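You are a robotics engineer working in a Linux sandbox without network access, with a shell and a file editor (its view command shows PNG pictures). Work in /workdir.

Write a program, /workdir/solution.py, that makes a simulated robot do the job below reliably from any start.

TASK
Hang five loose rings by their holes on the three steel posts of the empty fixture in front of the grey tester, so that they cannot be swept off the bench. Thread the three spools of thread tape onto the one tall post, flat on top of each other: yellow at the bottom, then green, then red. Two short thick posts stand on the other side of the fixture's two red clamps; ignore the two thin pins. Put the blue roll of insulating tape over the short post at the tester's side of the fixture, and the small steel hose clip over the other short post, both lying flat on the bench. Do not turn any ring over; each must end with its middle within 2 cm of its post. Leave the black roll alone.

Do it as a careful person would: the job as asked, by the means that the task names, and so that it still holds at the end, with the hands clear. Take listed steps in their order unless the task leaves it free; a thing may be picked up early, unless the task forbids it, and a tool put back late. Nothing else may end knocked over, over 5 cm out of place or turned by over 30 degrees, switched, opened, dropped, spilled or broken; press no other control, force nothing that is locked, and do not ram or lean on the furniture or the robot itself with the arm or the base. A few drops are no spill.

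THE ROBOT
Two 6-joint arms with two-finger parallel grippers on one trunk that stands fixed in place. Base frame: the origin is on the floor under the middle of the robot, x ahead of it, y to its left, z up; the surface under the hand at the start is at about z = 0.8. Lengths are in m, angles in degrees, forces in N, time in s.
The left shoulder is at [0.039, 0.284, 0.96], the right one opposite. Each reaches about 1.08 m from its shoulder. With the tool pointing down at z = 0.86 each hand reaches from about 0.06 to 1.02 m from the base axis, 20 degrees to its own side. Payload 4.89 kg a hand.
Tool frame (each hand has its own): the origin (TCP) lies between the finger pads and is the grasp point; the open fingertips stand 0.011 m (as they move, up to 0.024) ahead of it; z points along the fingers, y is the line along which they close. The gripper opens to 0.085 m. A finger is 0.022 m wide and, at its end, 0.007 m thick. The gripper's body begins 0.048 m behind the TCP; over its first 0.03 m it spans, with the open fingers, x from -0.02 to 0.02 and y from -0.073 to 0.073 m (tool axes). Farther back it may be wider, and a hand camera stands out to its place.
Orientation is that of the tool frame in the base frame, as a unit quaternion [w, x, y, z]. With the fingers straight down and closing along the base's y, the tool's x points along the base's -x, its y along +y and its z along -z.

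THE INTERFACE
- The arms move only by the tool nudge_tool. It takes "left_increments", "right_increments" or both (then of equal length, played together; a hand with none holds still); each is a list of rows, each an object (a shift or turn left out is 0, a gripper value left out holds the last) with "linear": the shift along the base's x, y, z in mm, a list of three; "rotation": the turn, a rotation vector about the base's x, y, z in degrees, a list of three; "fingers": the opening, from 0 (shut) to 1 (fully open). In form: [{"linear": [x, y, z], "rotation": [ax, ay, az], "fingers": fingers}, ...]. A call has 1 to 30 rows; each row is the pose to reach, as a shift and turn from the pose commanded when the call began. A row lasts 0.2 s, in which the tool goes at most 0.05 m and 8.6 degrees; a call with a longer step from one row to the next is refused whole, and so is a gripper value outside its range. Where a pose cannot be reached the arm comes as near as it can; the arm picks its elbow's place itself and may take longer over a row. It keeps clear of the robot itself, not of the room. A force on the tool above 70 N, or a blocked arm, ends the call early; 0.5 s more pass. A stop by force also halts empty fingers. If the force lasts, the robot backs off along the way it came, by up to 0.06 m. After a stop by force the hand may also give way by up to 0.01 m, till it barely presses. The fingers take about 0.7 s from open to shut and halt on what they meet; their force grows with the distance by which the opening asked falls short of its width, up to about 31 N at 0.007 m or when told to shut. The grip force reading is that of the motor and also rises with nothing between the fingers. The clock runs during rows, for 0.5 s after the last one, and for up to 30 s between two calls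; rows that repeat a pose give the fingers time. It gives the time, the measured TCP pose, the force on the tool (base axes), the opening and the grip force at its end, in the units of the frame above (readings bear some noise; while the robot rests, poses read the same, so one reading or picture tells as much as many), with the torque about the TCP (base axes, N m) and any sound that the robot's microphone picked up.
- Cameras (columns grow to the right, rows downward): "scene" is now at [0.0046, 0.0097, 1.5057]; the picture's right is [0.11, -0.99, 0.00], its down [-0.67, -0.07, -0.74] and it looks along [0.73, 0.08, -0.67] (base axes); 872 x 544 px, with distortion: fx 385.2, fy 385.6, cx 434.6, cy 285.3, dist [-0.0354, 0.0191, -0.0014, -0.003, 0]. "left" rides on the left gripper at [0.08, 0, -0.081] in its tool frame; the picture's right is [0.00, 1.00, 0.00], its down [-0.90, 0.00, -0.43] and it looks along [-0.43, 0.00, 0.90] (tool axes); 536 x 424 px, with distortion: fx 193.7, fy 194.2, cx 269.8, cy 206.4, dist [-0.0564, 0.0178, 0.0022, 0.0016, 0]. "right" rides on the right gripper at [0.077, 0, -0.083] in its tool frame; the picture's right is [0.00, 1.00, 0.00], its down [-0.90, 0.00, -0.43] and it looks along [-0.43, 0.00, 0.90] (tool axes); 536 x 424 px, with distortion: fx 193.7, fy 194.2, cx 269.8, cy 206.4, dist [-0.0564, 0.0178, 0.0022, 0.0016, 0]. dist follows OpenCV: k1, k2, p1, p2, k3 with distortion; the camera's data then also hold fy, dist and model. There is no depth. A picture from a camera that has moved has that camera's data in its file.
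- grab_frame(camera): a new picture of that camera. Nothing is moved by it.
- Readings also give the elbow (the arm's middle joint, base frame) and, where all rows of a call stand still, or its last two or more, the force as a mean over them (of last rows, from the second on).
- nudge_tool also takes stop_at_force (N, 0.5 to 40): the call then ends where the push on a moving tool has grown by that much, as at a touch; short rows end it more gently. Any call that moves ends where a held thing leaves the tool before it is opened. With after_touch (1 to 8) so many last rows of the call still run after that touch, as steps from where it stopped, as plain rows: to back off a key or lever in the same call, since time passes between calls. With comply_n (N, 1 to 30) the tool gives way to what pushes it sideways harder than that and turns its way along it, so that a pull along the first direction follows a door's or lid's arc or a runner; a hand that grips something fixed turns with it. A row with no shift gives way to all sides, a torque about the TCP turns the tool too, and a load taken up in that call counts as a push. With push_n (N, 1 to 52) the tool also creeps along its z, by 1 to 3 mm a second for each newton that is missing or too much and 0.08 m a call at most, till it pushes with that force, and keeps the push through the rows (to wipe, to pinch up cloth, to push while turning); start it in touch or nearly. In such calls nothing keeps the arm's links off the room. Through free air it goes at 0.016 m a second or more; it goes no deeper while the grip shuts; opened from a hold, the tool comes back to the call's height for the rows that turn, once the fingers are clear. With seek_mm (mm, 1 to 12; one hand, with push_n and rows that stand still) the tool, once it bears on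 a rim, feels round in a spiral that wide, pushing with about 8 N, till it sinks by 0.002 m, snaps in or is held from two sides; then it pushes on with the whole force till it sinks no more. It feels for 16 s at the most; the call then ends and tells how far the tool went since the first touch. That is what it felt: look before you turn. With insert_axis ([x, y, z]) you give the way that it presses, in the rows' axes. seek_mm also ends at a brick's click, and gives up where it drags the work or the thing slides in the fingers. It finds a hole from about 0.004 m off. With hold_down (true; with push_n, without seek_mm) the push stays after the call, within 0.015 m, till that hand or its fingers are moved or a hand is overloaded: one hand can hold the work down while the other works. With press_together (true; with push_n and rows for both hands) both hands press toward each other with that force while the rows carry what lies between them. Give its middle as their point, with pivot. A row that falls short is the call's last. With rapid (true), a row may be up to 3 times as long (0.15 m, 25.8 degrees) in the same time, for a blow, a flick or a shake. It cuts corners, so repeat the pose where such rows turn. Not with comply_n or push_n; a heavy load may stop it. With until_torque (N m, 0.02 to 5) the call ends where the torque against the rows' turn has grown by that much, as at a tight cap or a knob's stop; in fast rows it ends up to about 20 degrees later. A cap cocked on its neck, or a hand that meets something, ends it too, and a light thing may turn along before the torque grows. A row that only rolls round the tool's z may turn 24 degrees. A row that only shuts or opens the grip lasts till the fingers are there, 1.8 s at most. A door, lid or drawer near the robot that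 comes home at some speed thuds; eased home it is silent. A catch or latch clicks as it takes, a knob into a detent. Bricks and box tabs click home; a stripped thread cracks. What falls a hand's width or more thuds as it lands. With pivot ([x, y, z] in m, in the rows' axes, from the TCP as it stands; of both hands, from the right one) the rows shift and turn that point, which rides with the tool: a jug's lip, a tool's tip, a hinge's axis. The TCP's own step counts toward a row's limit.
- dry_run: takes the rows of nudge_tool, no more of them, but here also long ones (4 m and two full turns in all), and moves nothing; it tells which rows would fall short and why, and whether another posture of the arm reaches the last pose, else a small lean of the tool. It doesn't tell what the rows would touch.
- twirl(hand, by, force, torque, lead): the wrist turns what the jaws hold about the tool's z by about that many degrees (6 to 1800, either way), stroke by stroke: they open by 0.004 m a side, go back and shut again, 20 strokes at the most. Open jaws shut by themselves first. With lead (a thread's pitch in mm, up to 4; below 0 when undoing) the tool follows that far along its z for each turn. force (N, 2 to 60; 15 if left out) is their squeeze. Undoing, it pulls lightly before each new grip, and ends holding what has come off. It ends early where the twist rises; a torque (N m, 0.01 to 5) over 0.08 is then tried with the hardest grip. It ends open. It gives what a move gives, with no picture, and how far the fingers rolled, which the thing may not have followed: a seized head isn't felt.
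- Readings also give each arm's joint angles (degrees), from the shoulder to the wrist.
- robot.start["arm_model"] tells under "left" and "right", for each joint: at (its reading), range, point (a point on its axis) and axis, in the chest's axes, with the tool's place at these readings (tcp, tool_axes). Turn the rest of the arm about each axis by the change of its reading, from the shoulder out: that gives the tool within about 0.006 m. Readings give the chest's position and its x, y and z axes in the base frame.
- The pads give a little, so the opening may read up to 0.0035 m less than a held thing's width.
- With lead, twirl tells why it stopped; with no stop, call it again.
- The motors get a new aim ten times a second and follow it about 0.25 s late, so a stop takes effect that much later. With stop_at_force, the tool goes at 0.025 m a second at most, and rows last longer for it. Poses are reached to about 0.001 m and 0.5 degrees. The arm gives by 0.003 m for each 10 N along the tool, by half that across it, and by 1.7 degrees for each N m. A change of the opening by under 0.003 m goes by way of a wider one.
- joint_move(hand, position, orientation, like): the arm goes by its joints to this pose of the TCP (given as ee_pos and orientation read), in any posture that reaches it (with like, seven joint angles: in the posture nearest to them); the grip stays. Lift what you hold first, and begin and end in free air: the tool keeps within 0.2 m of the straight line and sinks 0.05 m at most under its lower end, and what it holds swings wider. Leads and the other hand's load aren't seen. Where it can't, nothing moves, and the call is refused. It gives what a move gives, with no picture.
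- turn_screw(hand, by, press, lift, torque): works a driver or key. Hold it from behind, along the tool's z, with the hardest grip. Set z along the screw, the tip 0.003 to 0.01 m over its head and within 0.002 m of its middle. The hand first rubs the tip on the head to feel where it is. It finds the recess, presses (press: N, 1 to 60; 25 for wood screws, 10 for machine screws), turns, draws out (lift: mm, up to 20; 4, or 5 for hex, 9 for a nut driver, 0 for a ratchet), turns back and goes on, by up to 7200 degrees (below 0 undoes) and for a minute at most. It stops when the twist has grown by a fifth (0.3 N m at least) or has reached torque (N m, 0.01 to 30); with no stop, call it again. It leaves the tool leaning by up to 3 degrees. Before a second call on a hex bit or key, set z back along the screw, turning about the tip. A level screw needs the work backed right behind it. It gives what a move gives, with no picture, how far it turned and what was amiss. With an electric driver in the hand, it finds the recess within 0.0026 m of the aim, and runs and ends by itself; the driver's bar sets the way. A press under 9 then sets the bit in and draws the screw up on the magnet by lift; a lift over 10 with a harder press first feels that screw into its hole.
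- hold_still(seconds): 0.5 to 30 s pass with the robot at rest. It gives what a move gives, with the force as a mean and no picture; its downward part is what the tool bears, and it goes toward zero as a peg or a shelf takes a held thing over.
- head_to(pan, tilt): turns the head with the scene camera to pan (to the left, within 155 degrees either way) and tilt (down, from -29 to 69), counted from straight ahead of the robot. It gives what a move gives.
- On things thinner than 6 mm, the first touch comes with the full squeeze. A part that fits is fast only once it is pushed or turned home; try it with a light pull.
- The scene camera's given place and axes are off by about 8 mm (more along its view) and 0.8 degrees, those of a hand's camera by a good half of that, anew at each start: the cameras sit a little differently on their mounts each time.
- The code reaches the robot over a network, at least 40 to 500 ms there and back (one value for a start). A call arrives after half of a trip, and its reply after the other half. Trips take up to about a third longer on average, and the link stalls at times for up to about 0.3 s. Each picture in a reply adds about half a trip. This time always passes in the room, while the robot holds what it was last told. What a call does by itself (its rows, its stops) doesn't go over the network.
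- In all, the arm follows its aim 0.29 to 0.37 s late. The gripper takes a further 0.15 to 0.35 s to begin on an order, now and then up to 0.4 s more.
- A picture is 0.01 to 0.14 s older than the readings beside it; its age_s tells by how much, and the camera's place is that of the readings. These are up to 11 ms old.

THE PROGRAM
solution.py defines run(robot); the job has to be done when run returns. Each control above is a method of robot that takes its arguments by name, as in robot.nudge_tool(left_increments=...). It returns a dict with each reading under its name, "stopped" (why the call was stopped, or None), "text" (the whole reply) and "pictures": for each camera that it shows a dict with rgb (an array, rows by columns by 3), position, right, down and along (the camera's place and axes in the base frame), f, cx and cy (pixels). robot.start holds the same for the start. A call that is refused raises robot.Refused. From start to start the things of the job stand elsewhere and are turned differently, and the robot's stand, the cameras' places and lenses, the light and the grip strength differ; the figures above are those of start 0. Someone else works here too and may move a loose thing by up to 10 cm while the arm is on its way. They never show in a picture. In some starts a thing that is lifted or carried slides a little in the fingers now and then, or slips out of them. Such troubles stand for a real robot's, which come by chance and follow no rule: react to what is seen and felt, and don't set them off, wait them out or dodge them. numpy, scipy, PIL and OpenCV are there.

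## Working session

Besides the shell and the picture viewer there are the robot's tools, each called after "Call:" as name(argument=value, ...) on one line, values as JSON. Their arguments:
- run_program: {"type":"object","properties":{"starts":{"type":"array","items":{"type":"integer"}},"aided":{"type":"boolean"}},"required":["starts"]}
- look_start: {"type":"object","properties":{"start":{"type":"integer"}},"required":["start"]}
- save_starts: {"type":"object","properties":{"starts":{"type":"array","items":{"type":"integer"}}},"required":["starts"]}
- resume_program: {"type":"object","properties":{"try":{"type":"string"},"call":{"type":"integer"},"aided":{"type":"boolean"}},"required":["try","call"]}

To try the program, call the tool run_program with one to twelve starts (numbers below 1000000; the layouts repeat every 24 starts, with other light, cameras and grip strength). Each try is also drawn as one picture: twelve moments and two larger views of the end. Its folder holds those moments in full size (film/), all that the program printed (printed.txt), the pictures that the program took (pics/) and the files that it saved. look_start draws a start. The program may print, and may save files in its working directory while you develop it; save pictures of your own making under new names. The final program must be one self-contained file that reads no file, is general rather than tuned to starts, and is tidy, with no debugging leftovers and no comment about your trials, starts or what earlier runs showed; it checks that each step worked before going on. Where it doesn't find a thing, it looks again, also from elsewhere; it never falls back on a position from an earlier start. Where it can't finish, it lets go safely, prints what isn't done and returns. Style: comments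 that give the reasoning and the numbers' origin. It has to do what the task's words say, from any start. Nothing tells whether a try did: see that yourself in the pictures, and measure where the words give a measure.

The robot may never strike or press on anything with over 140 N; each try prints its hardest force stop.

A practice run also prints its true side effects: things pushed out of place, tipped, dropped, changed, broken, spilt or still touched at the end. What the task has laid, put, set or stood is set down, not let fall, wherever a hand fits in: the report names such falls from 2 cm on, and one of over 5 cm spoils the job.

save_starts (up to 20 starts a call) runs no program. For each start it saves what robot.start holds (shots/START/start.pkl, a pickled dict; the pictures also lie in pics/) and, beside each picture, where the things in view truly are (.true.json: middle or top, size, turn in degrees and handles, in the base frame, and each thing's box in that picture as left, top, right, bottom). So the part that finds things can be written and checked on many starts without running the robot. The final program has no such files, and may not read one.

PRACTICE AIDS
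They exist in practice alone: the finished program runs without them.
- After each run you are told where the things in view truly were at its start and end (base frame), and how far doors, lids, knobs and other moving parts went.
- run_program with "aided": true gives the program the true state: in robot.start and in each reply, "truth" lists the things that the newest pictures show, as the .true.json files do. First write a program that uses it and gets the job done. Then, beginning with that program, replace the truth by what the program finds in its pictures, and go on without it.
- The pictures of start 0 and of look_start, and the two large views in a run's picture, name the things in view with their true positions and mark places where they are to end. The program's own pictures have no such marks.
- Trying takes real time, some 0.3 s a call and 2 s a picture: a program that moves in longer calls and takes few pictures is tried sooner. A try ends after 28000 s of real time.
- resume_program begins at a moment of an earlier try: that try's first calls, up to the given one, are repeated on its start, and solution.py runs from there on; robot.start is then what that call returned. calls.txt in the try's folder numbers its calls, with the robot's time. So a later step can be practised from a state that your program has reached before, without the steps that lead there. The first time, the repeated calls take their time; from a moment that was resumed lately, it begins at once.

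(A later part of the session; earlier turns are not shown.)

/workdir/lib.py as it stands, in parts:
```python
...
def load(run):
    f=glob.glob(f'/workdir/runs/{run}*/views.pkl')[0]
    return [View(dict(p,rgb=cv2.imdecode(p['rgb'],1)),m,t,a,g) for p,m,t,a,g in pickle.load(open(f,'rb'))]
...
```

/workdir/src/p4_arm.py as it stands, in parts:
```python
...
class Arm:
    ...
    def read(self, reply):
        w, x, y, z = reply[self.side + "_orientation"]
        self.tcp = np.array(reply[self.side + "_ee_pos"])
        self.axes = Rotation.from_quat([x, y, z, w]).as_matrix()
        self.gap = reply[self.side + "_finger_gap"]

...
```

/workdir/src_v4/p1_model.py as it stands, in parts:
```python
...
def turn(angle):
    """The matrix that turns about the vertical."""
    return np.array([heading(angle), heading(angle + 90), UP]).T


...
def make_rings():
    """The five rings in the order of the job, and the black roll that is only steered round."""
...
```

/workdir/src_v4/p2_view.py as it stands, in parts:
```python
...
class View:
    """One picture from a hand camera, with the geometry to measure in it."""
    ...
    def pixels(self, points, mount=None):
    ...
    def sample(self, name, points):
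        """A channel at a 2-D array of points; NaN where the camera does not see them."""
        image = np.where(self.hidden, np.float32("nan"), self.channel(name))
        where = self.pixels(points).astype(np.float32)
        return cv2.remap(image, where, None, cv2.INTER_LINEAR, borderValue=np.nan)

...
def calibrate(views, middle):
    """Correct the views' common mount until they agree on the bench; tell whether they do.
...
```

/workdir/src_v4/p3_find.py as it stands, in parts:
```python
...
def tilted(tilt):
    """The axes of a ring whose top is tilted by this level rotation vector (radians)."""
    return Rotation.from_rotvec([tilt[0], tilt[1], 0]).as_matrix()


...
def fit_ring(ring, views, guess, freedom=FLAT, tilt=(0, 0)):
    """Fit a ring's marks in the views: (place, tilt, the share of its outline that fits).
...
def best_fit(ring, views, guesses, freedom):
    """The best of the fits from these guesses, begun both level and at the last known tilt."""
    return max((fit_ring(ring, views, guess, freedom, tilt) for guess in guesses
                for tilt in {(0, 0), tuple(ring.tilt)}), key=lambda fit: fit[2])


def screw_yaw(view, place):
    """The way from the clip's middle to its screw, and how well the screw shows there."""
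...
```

```bash
cd /workdir && sed -n 1010,1387p solution.py
```

```text
        if not routes:
            raise Trouble(f"there is no clear way for the {arm.side} hand")
        return min(routes, key=lambda route: route[0])[1]

# ------------------------------------------------------------------------------ the job

STATED_BENCH = 0.8
SURVEY = [(0.47, 0.27, 0), (0.49, 0.05, 0), (0.78, 0.05, 0), (0.75, 0.27, -30)]  # x, y, yaw
ROUND_FIXTURE = [(40, 0), (-20, 15), (-80, 15), (-140, 0)]  # yaw, lean; both for the left hand


class Job:
    def __init__(self, robot):
        self.arms = [Arm(robot, "left"), Arm(robot, "right")]
        self.rings = make_rings()
        self.wanted = [ring for ring in self.rings if ring.post]
        self.bench = Bench(STATED_BENCH, self.rings)

    # Getting about

    def travel(self, arm, goal):
        """Bring a hand over `goal`, with the other one out of its way. Low down it goes by feel."""
        for other in self.arms:
            if other is not arm:
                self.park(other)
        self.follow_route(arm, goal)

    def follow_route(self, arm, goal):
        points = hand_points(round(arm.gap, 3))
        if arm.load:
            points = np.vstack([points, arm.load.points()])
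        path = self.bench.route(arm, goal, points)
        for low, part in groupby(path, lambda pose: pose[2] < self.bench.z + 0.13):
            part = list(part)
            arm.go(part if low else part[:-1:3] + part[-1:], guard=BUMP if low else None)

    def park(self, arm):
        beside_trunk = np.array([0.36, 0.52 * arm.sign, self.bench.z + 0.32, 0, 0])
        if np.linalg.norm((arm.pose - beside_trunk)[:3]) > 0.02:
            self.follow_route(arm, beside_trunk)

    def view_from(self, arm, x, y, height, yaw, lean=0):
        self.travel(arm, arm.within_reach(np.array([x, y, self.bench.z + height, yaw, lean])))
        arm.set_gap(OPEN)
        return arm.look()

    def sweep(self, arm, yaw=0, height=0.24):
        """Views of the arm's half of the bench; turning the hand shifts what its fingers hide."""
        return [self.view_from(arm, x, arm.sign * y, height, arm.sign * (turned + yaw))
                for x, y, turned in SURVEY]

    # Getting to know the bench

    def survey(self):
        for yaw in (0, -70):
            for arm in self.arms:
                arm.views += self.sweep(arm, yaw)
            views = [view for arm in self.arms for view in arm.views]
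            self.feel_bench(self.arms[1], views)
            for origin, facing in find_fixture(views, self.bench.z)[:2]:
                if all(self.measure_fixture(arm, origin, facing) for arm in self.arms[::-1]):
                    return self.map_bench()
        raise Trouble("the empty fixture with its three posts was not found")

    def feel_bench(self, arm, views):
        """Take the bench's height from light touches with the shut fingers on bare spots.

        A ring may have been moved onto a spot since it was seen, so two touches must agree that
        are farther apart than a ring is wide.
        """
        self.bench.map_bare(views)
        tips = []
        for spot in self.bench.free_spots((0.55, 0.1 * arm.sign, 0), 0.06):
            high, low, sunk = (np.r_[spot + (tip_ahead(0) + height) * UP, 0, 0]
                               for height in (0.13, 0.03, -0.03))
            apart = all(np.hypot(*(spot - tip)[:2]) > 0.07 for tip in tips)
            if len(tips) == 5 or not (apart and arm.reaches(high) and arm.reaches(sunk)):
                continue
            arm.set_gap(0)
            self.travel(arm, high)
            touched = not (arm.glide([low], SLOW, TOUCH) and arm.glide([sunk], CREEP, TOUCH))
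            tip = arm.tcp - tip_ahead(0) * UP
            arm.go([high])
            if touched and any(abs(tip[2] - other[2]) < 0.002 for other in tips):
                self.bench = Bench(tip[2], self.rings)
                return
            tips.append(tip)
        raise Trouble("the bench was not felt where it should be")

    def measure_fixture(self, arm, origin, facing):
        """Look at the fixture from four sides, calibrate the camera, and find the posts."""
        x, y, _ = origin + (-0.03, 0.04 * arm.sign, 0)
        arm.mount[:] = 0  # a calibration that failed may have left it far off
        close = [self.view_from(arm, x, y, 0.15, arm.sign * yaw, lean)
                 for yaw, lean in ROUND_FIXTURE]
        arm.views += close
        if not calibrate(arm.views[-8:], origin):
            return False
        arm.posts = {name: find_post(close, origin + turn(facing) @ top, 0.018)
                     for name, top in POSTS.items()}
        return all(top is not None for top in arm.posts.values()) and fixture_pose(arm.posts)

    def map_bench(self):
        views = [view for arm in self.arms for view in arm.views]
        for ring in self.rings:
            self.sight(ring, *views)
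        self.bench.map_bare(views)
        self.bench.map_things(views, *fixture_pose(self.arms[0].posts))

    # Keeping track of the rings

    def arms_for(self, ring):
        """The arms, with the one on the side of the ring's post first."""
        return self.arms if ring.post == "tall" else self.arms[::-1]

    def level(self, ring, where):
        """The place of a ring that lies flat on the bench there."""
        return np.r_[where[:2], self.bench.z + ring.height]

    def seat(self, ring, arm):
        """The place of a ring that hangs on its post."""
        if ring.under:
            return self.seat(ring.under, arm) + ring.height * UP
        return self.level(ring, arm.posts[ring.post])

    def at_post(self, ring):
        top = self.arms_for(ring)[0].posts[ring.post]
        return ring.place is not None and np.hypot(*(ring.place - top)[:2]) < ring.hole

    def sight(self, ring, *views):
        """Bring a ring's place up to date; tell whether one of the views shows it."""
        for view in views:
            if ring.place is not None and find_ring(ring, view, ring.place, 0.01):
                return True
            around = 0.12 + view.tcp[2] - self.bench.z  # about as far as a view is sharp enough
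            if find_ring(ring, view, self.level(ring, view.tcp), around):
                return True
        return False

    def glance(self, arm, wanted):
        """Take a picture, for any loose ring may have been moved; tell if it shows this one."""
        view = arm.look()
        for ring in self.rings:
            if ring is not wanted and not ring.hung:
                self.sight(ring, view)
        return self.sight(wanted, view)

    def search(self, ring):
        """Look for a ring from three sides of its last place, and then all over the bench."""
        if ring.place is not None:
            arm, (x, y, _) = self.arms[int(ring.place[1] < 0)], ring.place
            for yaw in (-90, 20, -150):
                if self.sight(ring, self.view_from(arm, x, y, 0.15, arm.sign * yaw)):
                    return
        for yaw, arm in product((-70, 0), self.arms):
            if self.sight(ring, *self.sweep(arm, yaw, 0.2)):
                return
        ring.place = None
        raise Trouble(f"the {ring.name} is nowhere to be seen")

    def inspect(self, ring):
        """Whether a ring lies flat at its seat. Views from two sides give its height to 1 mm."""
        arm = self.arms_for(ring)[0]
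        seat = self.seat(ring, arm)
        views = [self.view_from(arm, *seat[:2], 0.13, arm.sign * yaw) for yaw in (20, -110)]
        self.sight(ring, *views)
        place, tilt, share = best_fit(ring, views, (ring.place, seat, seat + NUT * UP), LOOSE)
        if share < 0.45:
            return False
        ring.place, ring.tilt = place, tilt * (np.linalg.norm(tilt) > ASKEW)
        proud = abs(place[2] - seat[2]) + ring.radius * np.linalg.norm(tilt)
        return self.at_post(ring) and proud < (NUT - 0.001 if ring.is_clip else NUT)

    # Handling a ring

    def approach(self, ring):
        """Hover over a ring, with a plan for taking it that rests on a fresh picture."""
        arms, looked, steady = self.arms_for(ring), None, 0
        for _ in range(6):
            plan, seemed = self.bench.plan(ring, self.seat(ring, arms[0]), arms), ring.place
            if plan:
                arm, way, _ = plan
                hover = way.poses[0]
                arm.set_gap(way.load.width + PLAY)
                off = np.abs(hover - arm.pose)
                if arm is looked and off[:3].max() < 0.008 and off[3:].max() < 12:
                    return plan
                self.travel(arm, hover)
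                arm.go([hover], SLOW, BUMP)
                if steady == 2:  # it lies still; only the choice between like grips has changed
                    return plan
            looked = arm if plan and self.glance(arm, ring) else None
            if not looked:
                self.search(ring)
            steady = steady + 1 if np.linalg.norm(ring.place - seemed) < 0.002 else 0
            if steady and not plan:
                self.draw_out(ring)
                steady = 0
        raise Trouble(f"the {ring.name} was never where it had been seen")

    def draw_out(self, ring):
        """Draw a ring along the bench, out of a place where the fingers cannot get round it."""
        way = not self.at_post(ring) and self.bench.way_to_draw(ring, self.arms_for(ring))
        if not way:
            raise Trouble(f"no hand can get at the {ring.name}")
        arm, hook, shift = way
        arm.set_gap(0)
        self.travel(arm, shifted(hook, HOVER * UP))
        arm.go([shifted(hook, 0.01 * UP)], SLOW, BUMP)
        arm.glide([hook], CREEP, TOUCH)
        if arm.tcp[2] - hook[2] < 0.003:  # the corner is in the hole
            arm.glide([shifted(arm.pose, shift)], SLOW / 2, BUMP)
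            ring.place = ring.place + (arm.tcp - hook[:3]) * (1, 1, 0)
        arm.go([shifted(arm.pose, 2 * HOVER * UP)], SLOW)

    def pick(self, arm, way):
        """Come down round the ring, see that it is still there, grip it and take it out."""
        load, ring, arm.way_out = way.load, way.load.ring, way.poses[-2::-1]
        arm.glide(way.poses, SLOW / 2, TOUCH)
        if np.linalg.norm(arm.tcp - way.poses[-1][:3]) > 0.003:
            hand = placed(hand_points(load.width + PLAY), arm.pose)
            self.bench.felt = hand[hand[:, 2] < hand[:, 2].min() + 0.003]
            arm.way_out = [shifted(arm.pose, 0.003 * UP)] + [
                pose for pose in arm.way_out if pose[2] > arm.tcp[2] - 0.003]
            raise Trouble(f"the fingers touched something short of the {ring.name}")
        view = arm.look()  # a hand that leans far sees the ring edge-on, and only feels it
        if ring.flat() and view.footprint(ring.place) < FINE and not still_there(ring, view):
            raise Trouble(f"the {ring.name} is no longer between the fingers")
        load.place[::2] = ((ring.place - arm.tcp) @ arm.axes)[::2]  # along y the fingers centre it
        arm.set_gap(ring.squeeze)
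        if not 2 * ring.radius - 0.0045 < arm.gap < load.width + 0.002:  # the pads give 3.5 mm
            gap = arm.gap
            arm.set_gap(load.width + PLAY)
            raise Trouble(f"the fingers shut to {1000 * gap:.0f} mm on the {ring.name}")
        spare = max(arm.gap / 2 - ring.radius + 0.0005, 0)  # less than planned if the clip turned
        load.place[1] = np.clip(load.place[1], -spare, spare)
        arm.load, ring.hung, self.bench.felt = load, False, NO_POINTS
        arm.go(arm.way_out[:1], SLOW, BUMP)
        arm.way_out = []

    def measure_load(self, arm):
        """See where the ring sits in the fingers; it may have slid since it was gripped.

        Where the picture does not tell, as when the clip's rim is dull, the touch will.
        """
        ring, expected, view = arm.load.ring, arm.load_place(), arm.look()
        guesses = [expected + shift * arm.axes[:, 0] for shift in (0, -0.004, 0.004)]
        place, tilt, share = best_fit(ring, [view], guesses, FLAT)
        if share < 0.8:  # the clip is too small for one view to give its height
            moved = best_fit(ring, [view], guesses, TIPPED if ring.is_clip else LOOSE)
            if moved[2] > share + 0.15:
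                place, tilt, share = moved
        if share < 0.6 or view.footprint(expected) > FINE:
            return
        if np.linalg.norm(tilt) > 2 * ASKEW or abs(place[2] - expected[2]) > 0.01:
            raise Trouble(f"the {ring.name} has slid too far in the fingers")
        arm.load.place = (place - arm.tcp) @ arm.axes

    def thread(self, arm):
        """Carry the ring to its post and let it down over it."""
        load, ring = arm.load, arm.load.ring
        seat, over = self.seat(ring, arm), arm.posts[ring.post] + (ring.height + 0.008) * UP
        way = self.bench.way_to_put(arm, load, seat)
        if way is NO_WAY:
            raise Trouble(f"there is no room at the post for the {ring.name}")
        yaw = way.poses[-1][3]
        self.travel(arm, load.pose_at(over, yaw))
        for _ in range(3):
            arm.go([load.pose_at(over, yaw)], SLOW, BUMP)
            self.measure_load(arm)
            arm.go([load.pose_at(over - 0.003 * UP, yaw)], SLOW, BUMP)
            self.lower(arm, seat)
            # The other rings have 4 mm of play and more. The clip has 2 mm on the post and 1 mm
            # round the nut at its foot, and is worked over both by feel.
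            for _ in range(5 * ring.is_clip):
                if arm.load_place()[2] - seat[2] > NUT / 2:
                    arm.feel_for_hole()
            if arm.load_place()[2] - seat[2] < 2 * NUT:  # on a post's top it would be 22 mm up
                return self.let_go(arm)
            arm.go([shifted(arm.pose, (over[2] - arm.load_place()[2]) * UP)], SLOW)
        raise Trouble(f"the {ring.name} does not go over its post")

    def set_aside(self, arm):
        """Set the ring down on a free spot, where it lies flat and can be gripped afresh."""
        ring = arm.load.ring
        for spot in self.bench.free_spots(arm.load_place(), ring.radius + 0.045, ring)[:60]:
            place = self.level(ring, spot)
            if not all(a.reaches(np.r_[place + 0.07 * UP, 0, 15]) for a in self.arms):
                continue
            way = self.bench.way_to_put(arm, arm.load, place)
            if way.room == AMPLE:
                self.travel(arm, way.poses[1])
                return self.put_down(arm)
        raise Trouble(f"there is no free spot for the {ring.name}")

    def lower(self, arm, place):
        """Go straight down until the ring bears, at most 5 mm past the height of `place`."""
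        drop = max(arm.load_place()[2] - place[2], 0) + 0.005
        arm.glide([shifted(arm.pose, -drop * UP)], CREEP, TOUCH)

    def put_down(self, arm):
        ring = arm.load.ring
        self.lower(arm, self.level(ring, arm.load_place()))
        self.let_go(arm)
        ring.place = self.level(ring, ring.place)

    def let_go(self, arm):
        load = arm.load
        load.ring.place, load.ring.tilt, arm.load = arm.load_place(), np.zeros(2), None
        arm.set_gap(load.width + PLAY)
        arm.go([shifted(arm.pose, HOVER * UP)], SLOW)

    def recover(self):
        """After trouble: leave a tight place, and put down what is held or note where it fell."""
        for arm in self.arms:
            if arm.load and not arm.holds():
                ring, width = arm.load.ring, arm.load.width
                ring.place, ring.tilt = self.level(ring, arm.load_place()), np.zeros(2)
                if self.at_post(ring):
                    ring.place = self.seat(ring, arm)
                arm.load = None
                arm.set_gap(width + PLAY)
            way_out, arm.way_out = arm.way_out, []
            if way_out:
                arm.go(way_out, SLOW, 3 * BUMP)
            if arm.load:
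                self.set_aside(arm)

    def hang(self, ring):
        """Work on a ring until it is seen to hang, or is lost, or ten tries are used up."""
        for tries_left in range(10, -1, -1):
            try:
                self.recover()
                if ring.place is None:
                    self.search(ring)
                ring.hung = self.at_post(ring) and self.inspect(ring)
                if ring.hung or not tries_left:
                    return
                arm, way, direct = self.approach(ring)
                self.pick(arm, way)
                if direct:
                    self.thread(arm)
                else:
                    self.set_aside(arm)
            except Trouble as trouble:
                print(f"Trouble: {trouble}.")
                if ring.place is None:
                    return

    def hang_all(self):
        """Hang the rings in their order; a second round sees that each is still in its place."""
        for ring in 2 * self.wanted:
            covered = any(other.under is ring and self.at_post(other) for other in self.wanted)
            if not covered and (ring.under is None or ring.under.hung):
                self.hang(ring)

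    def finish(self):
        """Leave the hands empty and clear, whatever has happened."""
        for arm in self.arms:
            try:
                if arm.load:
                    self.put_down(arm)
                self.park(arm)
            except Trouble as trouble:
                print(f"Trouble: {trouble}.")


def run(robot):
    job = Job(robot)
    try:
        job.survey()
        job.hang_all()
        job.recover()
    except Exception as trouble:  # whatever went wrong, the hands must still let go and leave
        print(f"Stopped: {trouble}.")
    job.finish()
    left = [ring.name for ring in job.wanted if not ring.hung]
    print(f"Not hung: {', '.join(left)}." if left else "All five rings hang on their posts.")
```

```bash
cd /workdir && cp solution.py solution_final.py && cat > solution.py <<'E'
def run(robot):
    for cam in ("scene", "right"):
        for t in robot.grab_frame(camera=cam).get("truth", []):
            if any(k in t["name"] for k in ("clip", "tape")):
                print(cam, t)
E
```

```text
(no output)
```

Call:
resume_program(try="020_start4808", call=208, aided=true)

```text
start 4808: the program ran to its end; ended at 678 s after 2 calls; force stops 0; side effects: none; picture: runs/021_start4808/film.png
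truly, at the start (base frame, m): hose clip middle [0.619, 0.007, 0.804], turned -5.0 degrees; blue bench top top [0.86, 0.07, 0.8], turned -90.0 degrees; insulating tape middle [0.506, -0.077, 0.809], turned -152.0 degrees; thread tape spool middle [0.514, 0.225, 0.807], turned 93.0 degrees; thread tape spool middle [0.428, 0.109, 0.807], turned 148.0 degrees; thread tape spool middle [0.607, 0.175, 0.807], turned -140.0 degrees; loose bypass pump outlet elbow middle [0.603, 0.321, 0.851], turned to 0.0 degrees (shut 0.0, open -90.0); loose bypass pump inlet elbow middle [0.727, 0.321, 0.851], turned to 0.0 degrees (shut 0.0, open -90.0); bypass pump middle [0.665, 0.405, 0.847], turned -90.0 degrees; pressure switch pump middle [0.664, -0.341, 0.847], turned -90.0 degrees; black pump lead middle [0.742, -0.247, 0.806]; red pump lead middle [0.739, -0.253, 0.806]; insulating tape middle [0.52, 0.307, 0.809], turned -90.0 degrees; test front clamp lever middle [0.645, 0.05, 0.851], turned to 42.0 degrees (shut 0.0, open 42.0); test front clamp arm middle [0.687, 0.05, 0.845], turned to 80.0 degrees (shut 0.0, open 80.0); green suction coupling middle [0.845, -0.182, 0.811], turned 4.0 degrees
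truly, at the end (base frame, m): hose clip middle [0.672, 0.008, 0.804], turned 13.0 degrees; blue bench top top [0.86, 0.07, 0.8], turned -90.0 degrees; insulating tape middle [0.804, -0.002, 0.809], turned -121.0 degrees; thread tape spool middle [0.74, 0.148, 0.807], turned 94.0 degrees; thread tape spool middle [0.739, 0.147, 0.822], turned 134.0 degrees; thread tape spool middle [0.738, 0.146, 0.837], turned -129.0 degrees; red pump lead middle [0.427, 0.671, 0.806]; black pump lead middle [0.433, 0.675, 0.806]; long brass hose barb middle [0.596, -0.443, 0.851], turned 90.0 degrees; loose switch pump outlet elbow middle [0.603, -0.414, 0.851], turned to 0.0 degrees (shut 0.0, open -90.0); bay five pump connector middle [0.54, 0.649, 0.807], turned -13.0 degrees; insulating tape middle [0.52, 0.307, 0.809], turned -90.0 degrees; loose bypass pump outlet elbow middle [0.603, 0.321, 0.851], turned to 0.0 degrees (shut 0.0, open -90.0); pressure switch pump middle [0.442, 0.842, 0.847], turned 90.0 degrees; bypass pump middle [0.665, 0.405, 0.847], turned -90.0 degrees; bay five rear clamp lever middle [0.524, 0.811, 0.857], turned to -0.0 degrees (shut 0.0, open 42.0)
truly, parts that move: loose bypass pump outlet elbow turns from 0 (shut) to -90 (open) degrees: 0 at the start, 0 to 0 on the way, 0 at the end; loose bypass pump inlet elbow turns from 0 (shut) to -90 (open) degrees: 0 at the start, 0 to 0 on the way, 0 at the end; test front clamp lever turns from 0 (shut) to 42 (open) degrees: 42 at the start, 42 to 42 on the way, 42 at the end; test front clamp arm turns from 0 (shut) to 80 (open) degrees: 80 at the start, 80 to 80 on the way, 80 at the end; loose switch pump outlet elbow turns from 0 (shut) to -90 (open) degrees: 0 at the start, 0 to 0 on the way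, 0 at the end; test rear clamp arm turns from 0 (shut) to 80 (open) degrees: 80 at the start, 80 to 80 on the way, 80 at the end; test rear clamp lever turns from 0 (shut) to 42 (open) degrees: 42 at the start, 42 to 42 on the way, 42 at the end; pump run switch turns from -18 (shut) to 18 (open) degrees: -18 at the start, -18 to -18 on the way, -18 at the end
scene {'name': 'hose clip', 'centre': [0.672, 0.008, 0.804], 'size': [0.026, 0.021, 0.009], 'yaw': 13.0, 'tilt': 0, 'foot_top_z': [0.8, 0.809]}
scene {'name': 'insulating tape', 'centre': [0.804, -0.002, 0.809], 'size': [0.062, 0.062, 0.019], 'yaw': -121.0, 'tilt': 0, 'foot_top_z': [0.8, 0.819]}
scene {'name': 'thread tape spool', 'centre': [0.74, 0.148, 0.807], 'size': [0.054, 0.054, 0.015], 'yaw': 94.0, 'tilt': 0, 'foot_top_z': [0.8, 0.815]}
scene {'name': 'thread tape spool', 'centre': [0.739, 0.147, 0.822], 'size': [0.054, 0.054, 0.015], 'yaw': 134.0, 'tilt': 0, 'foot_top_z': [0.815, 0.83]}
scene {'name': 'thread tape spool', 'centre': [0.738, 0.146, 0.837], 'size': [0.054, 0.054, 0.015], 'yaw': -129.0, 'tilt': 0, 'foot_top_z': [0.83, 0.845]}
scene {'name': 'insulating tape', 'centre': [0.52, 0.307, 0.809], 'size': [0.062, 0.062, 0.019], 'yaw': -90.0, 'tilt': 0, 'foot_top_z': [0.8, 0.819]}
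right {'name': 'hose clip', 'centre': [0.672, 0.008, 0.804], 'size': [0.026, 0.021, 0.009], 'yaw': 13.0, 'tilt': 0, 'foot_top_z': [0.8, 0.809]}
right {'name': 'insulating tape', 'centre': [0.804, -0.002, 0.809], 'size': [0.062, 0.062, 0.019], 'yaw': -121.0, 'tilt': 0, 'foot_top_z': [0.8, 0.819]}
right {'name': 'thread tape spool', 'centre': [0.74, 0.148, 0.807], 'size': [0.054, 0.054, 0.015], 'yaw': 94.0, 'tilt': 0, 'foot_top_z': [0.8, 0.815]}
right {'name': 'thread tape spool', 'centre': [0.739, 0.147, 0.822], 'size': [0.054, 0.054, 0.015], 'yaw': 134.0, 'tilt': 0, 'foot_top_z': [0.815, 0.83]}
right {'name': 'thread tape spool', 'centre': [0.738, 0.146, 0.837], 'size': [0.054, 0.054, 0.015], 'yaw': -129.0, 'tilt': 0, 'foot_top_z': [0.83, 0.845]}
right {'name': 'insulating tape', 'centre': [0.52, 0.307, 0.809], 'size': [0.062, 0.062, 0.019], 'yaw': -90.0, 'tilt': 0, 'foot_top_z': [0.8, 0.819]}
```

```bash
cd /workdir && cp solution_final.py solution.py && md5sum solution.py
```

```text
47773567477b1f72ea1bed9ad83e3dd0  solution.py
```

```bash
cd /workdir && md5sum solution.py runs/020_start4808/solution.py && sed -n 354,381p solution.py && cat > tilt_check.py <<'E'
import json,glob,numpy as np
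from PIL import Image
import solution as S
def view(f,mount):
    j=json.load(open(f[:-4]+'.json'))
    p={k:(np.array(v) if isinstance(v,list) else v) for k,v in j.items()}
    p['rgb']=np.array(Image.open(f).convert('RGB'))
    y=p['right']; x=-0.902*p['down']-0.432*p['along']; z=-0.432*p['down']+0.902*p['along']
    A=np.array([x,y,z]).T
    return S.View(p,mount,p['position']-A@(0.077,0,-0.083),A,0.085)
for s,F in (('4808',(0.76,0.05)),('4809',(0.81,0.05)),('4804',(0.76,0.10)),('4806',(0.76,0.0))):
    fs=sorted(glob.glob('runs/020_start%s/pics/*_right.png'%s)); fs=[f for f in fs if '/000_' not in f]
    m=np.zeros(6); ok=S.calibrate([view(f,m) for f in fs[:8]],np.r_[F,0.8])
    clip=S.make_rings()[4]; seat=np.array([F[0]-0.043,F[1]-0.053,0.808])
    for name,sel in (('last two',fs[-2:]),('all four',fs[-2:]+fs[-6:-4])):
        pl,t,sh=S.best_fit(clip,[view(f,m) for f in sel],(seat,seat+(0,0,0.004)),S.LOOSE)
        print(s,ok,name,'top',pl.round(4),'tilt %.1f deg'%np.degrees(np.linalg.norm(t)),'share %.2f'%sh)
E
python3 tilt_check.py
```

```text
47773567477b1f72ea1bed9ad83e3dd0  solution.py
47773567477b1f72ea1bed9ad83e3dd0  runs/020_start4808/solution.py


def calibrate(views, middle):
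    """Correct the views' common mount until they agree on the bench; tell whether they do.

    The stated mount is some 5 mm and half a degree off, more than the clip's play on its post.
    """
    def misses(mount):  # in pixels: lengths on the bench would reward a shrunken world
        return np.concatenate([
            b.pixels(a.on_plane(in_a, middle, mount=mount), mount) - b.pixels(in_b)
            for a, b, in_a, in_b in pairs]).ravel()

    shared = views[0].mount
    for search, scales in ((22, (3, 1, 0.3)), (4, (0.25,))):
        pairs, mount = match_texture(views, middle, search), shared.copy()
        if not pairs:
            return False
        for scale in scales:  # a robust loss drops what stands above the bench
            mount = least_squares(misses, mount, loss="cauchy", f_scale=scale, x_scale=0.001).x
        agree = np.linalg.norm(misses(mount).reshape(-1, 2), axis=1) < 0.6
        shared[:] = mount
        for view in views:
            view.mask_gripper()
    return agree.sum() > 100 and agree.mean() > 0.5 and np.linalg.norm(shared[:3]) < 0.025


# ------------------------------------------------------------------------ finding things

4808 True last two top [ 0.7161 -0.0034  0.8073] tilt 7.6 deg share 0.90
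4808 True all four top [ 0.7162 -0.0034  0.8072] tilt 6.8 deg share 0.86
4809 True last two top [ 0.766  -0.0032  0.8082] tilt 0.5 deg share 0.90
4809 True all four top [ 0.7659 -0.0032  0.8081] tilt 1.3 deg share 0.89
4804 True last two top [0.7163 0.0457 0.8077] tilt 0.6 deg share 0.95
4804 True all four top [0.7163 0.0459 0.8075] tilt 1.2 deg share 0.93
4806 True last two top [ 0.7164 -0.0525  0.8072] tilt 1.1 deg share 0.83
4806 True all four top [ 0.7163 -0.0525  0.8072] tilt 0.5 deg share 0.86
```

```bash
cd /workdir && cat > tilt_check2.py <<'E'
import json,glob,numpy as np,cv2
from PIL import Image, ImageDraw
import solution as S
exec(open('tilt_check.py').read().split("for s,F")[0])
o=Image.new('RGB',(2000,800))
for r,(s,F) in enumerate((('4808',(0.76,0.05)),('4809',(0.81,0.05)))):
    fs=sorted(glob.glob('runs/020_start%s/pics/*_right.png'%s)); fs=[f for f in fs if '/000_' not in f]
    m=np.zeros(6); S.calibrate([view(f,m) for f in fs[:8]],np.r_[F,0.8])
    clip=S.make_rings()[4]; seat=np.array([F[0]-0.043,F[1]-0.053,0.808])
    sel=fs[-6:-4]+fs[-3:]
    V=[view(f,m) for f in sel]
    for name,idx in (('a',[0,1]),('b',[3,4]),('c',[0,1,2,3,4]),('d',[0,2]),('e',[1,2])):
        for fr in (S.LOOSE,S.FLAT):
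            pl,t,sh=S.best_fit(clip,[V[i] for i in idx],(seat,),fr)
            print(s,name,'loose' if fr is S.LOOSE else 'flat ',pl.round(4),'normal',S.tilted(t)[:,2].round(3),'share %.2f'%sh)
    # height of the screw: plane sweep of the agreement between the two views over the screw only
    pl,_,_=S.fit_ring(clip,V[3:],seat); yaw=S.screw_yaw(V[4],pl)[0]
    a,b=np.meshgrid(np.arange(0.0115,0.020,0.0003),np.arange(-0.013,0.017,0.0003)); loc=np.stack([a,b,0*a],-1)@S.turn(yaw).T
    for pair in ((0,1),(3,4)):
        sc=[]
        zs=np.arange(0.800,0.814,0.00025)
        for z in zs:
            A,B=(np.clip(V[i].sample('blue',np.r_[pl[:2],z]+loc),0.05,0.5).ravel() for i in pair); sc.append(np.corrcoef(A,B)[0,1])
        print(s,'screw yaw',yaw,'height %.4f'%zs[np.argmax(sc)],'corr %.2f'%max(sc))
    for i,v in enumerate(V):
        g=np.linspace(0.025,-0.025,400); P=np.stack(np.broadcast_arrays(pl[0]+g[:,None],pl[1]+g[None],0.808),-1)
        im=Image.fromarray(cv2.remap(v.picture['rgb'],v.pixels(P).astype('f4'),None,cv2.INTER_CUBIC)); d=ImageDraw.Draw(im)
        R=0.0092/0.05*400; d.ellipse((200-R,200-R,200+R,200+R),outline='red'); d.text((4,4),sel[i][9:],fill='white'); o.paste(im,(400*i,400*r))
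o.save('o2.png')
E
python3 tilt_check2.py
```

```text
4808 a loose [ 0.7162 -0.0033  0.8071] normal [0.076 0.084 0.994] share 0.86
4808 a flat  [ 0.7162 -0.0034  0.808 ] normal [0. 0. 1.] share 0.82
4808 b loose [ 0.7161 -0.0034  0.8073] normal [0.095 0.092 0.991] share 0.90
4808 b flat  [ 0.7161 -0.0035  0.808 ] normal [0. 0. 1.] share 0.85
4808 c loose [ 0.7161 -0.0034  0.8075] normal [0.096 0.079 0.992] share 0.83
4808 c flat  [ 0.7161 -0.0034  0.808 ] normal [0. 0. 1.] share 0.80
4808 d loose [ 0.7158 -0.0031  0.8083] normal [0.091 0.032 0.995] share 0.77
4808 d flat  [ 0.7159 -0.0032  0.808 ] normal [0. 0. 1.] share 0.78
4808 e loose [ 0.7164 -0.0036  0.8089] normal [0.024 0.106 0.994] share 0.75
4808 e flat  [ 0.7161 -0.0034  0.808 ] normal [0. 0. 1.] share 0.75
4808 screw yaw 4.0 height 0.8072 corr 0.91
4808 screw yaw 4.0 height 0.8077 corr 0.90
4809 a loose [ 0.7659 -0.0033  0.8078] normal [ 0.032 -0.045  0.998] share 0.88
4809 a flat  [ 0.7659 -0.0033  0.808 ] normal [ 0. -0.  1.] share 0.88
4809 b loose [ 0.766  -0.0032  0.8082] normal [ 0.006 -0.005  1.   ] share 0.90
4809 b flat  [ 0.766  -0.0032  0.808 ] normal [-0. -0.  1.] share 0.90
4809 c loose [ 0.7659 -0.0032  0.8082] normal [ 0.003 -0.032  0.999] share 0.86
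4809 c flat  [ 0.7659 -0.0032  0.808 ] normal [ 0. -0.  1.] share 0.86
4809 d loose [ 0.7658 -0.0031  0.8082] normal [ 0.023 -0.073  0.997] share 0.90
4809 d flat  [ 0.7658 -0.0031  0.808 ] normal [ 0. -0.  1.] share 0.90
4809 e loose [ 0.7659 -0.0031  0.8084] normal [-0.021  0.005  1.   ] share 0.78
4809 e flat  [ 0.7658 -0.003   0.808 ] normal [-0. -0.  1.] share 0.78
4809 screw yaw -96.0 height 0.8085 corr 0.93
4809 screw yaw -96.0 height 0.8087 corr 0.94
```

View /workdir/o2.png

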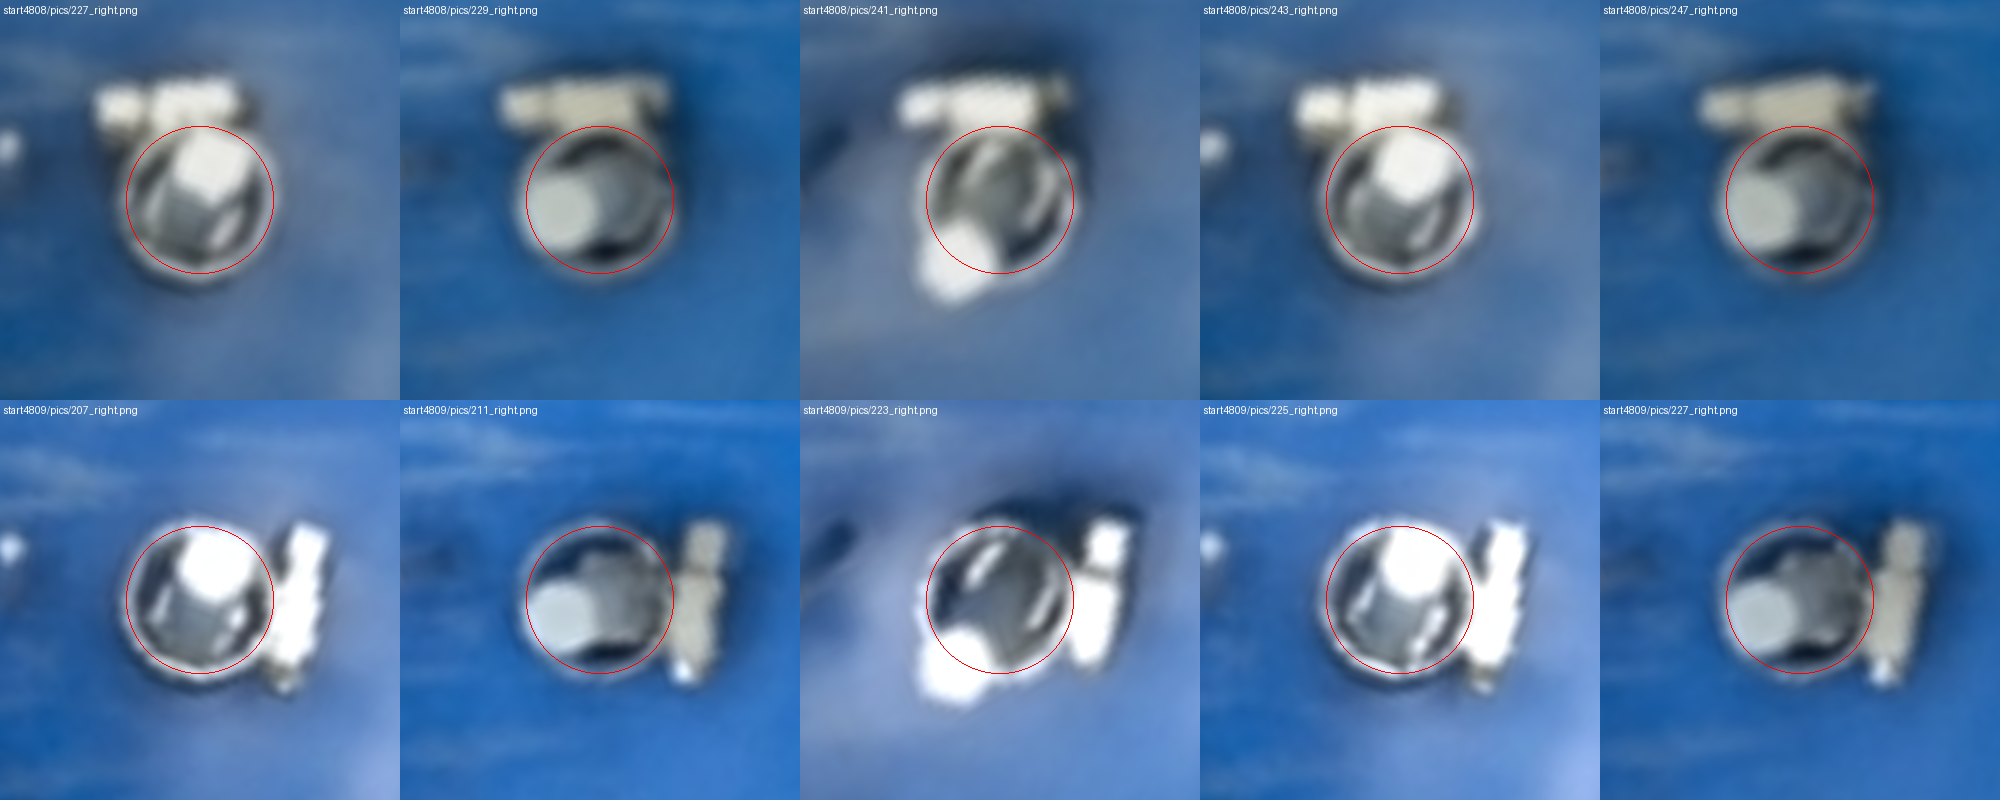

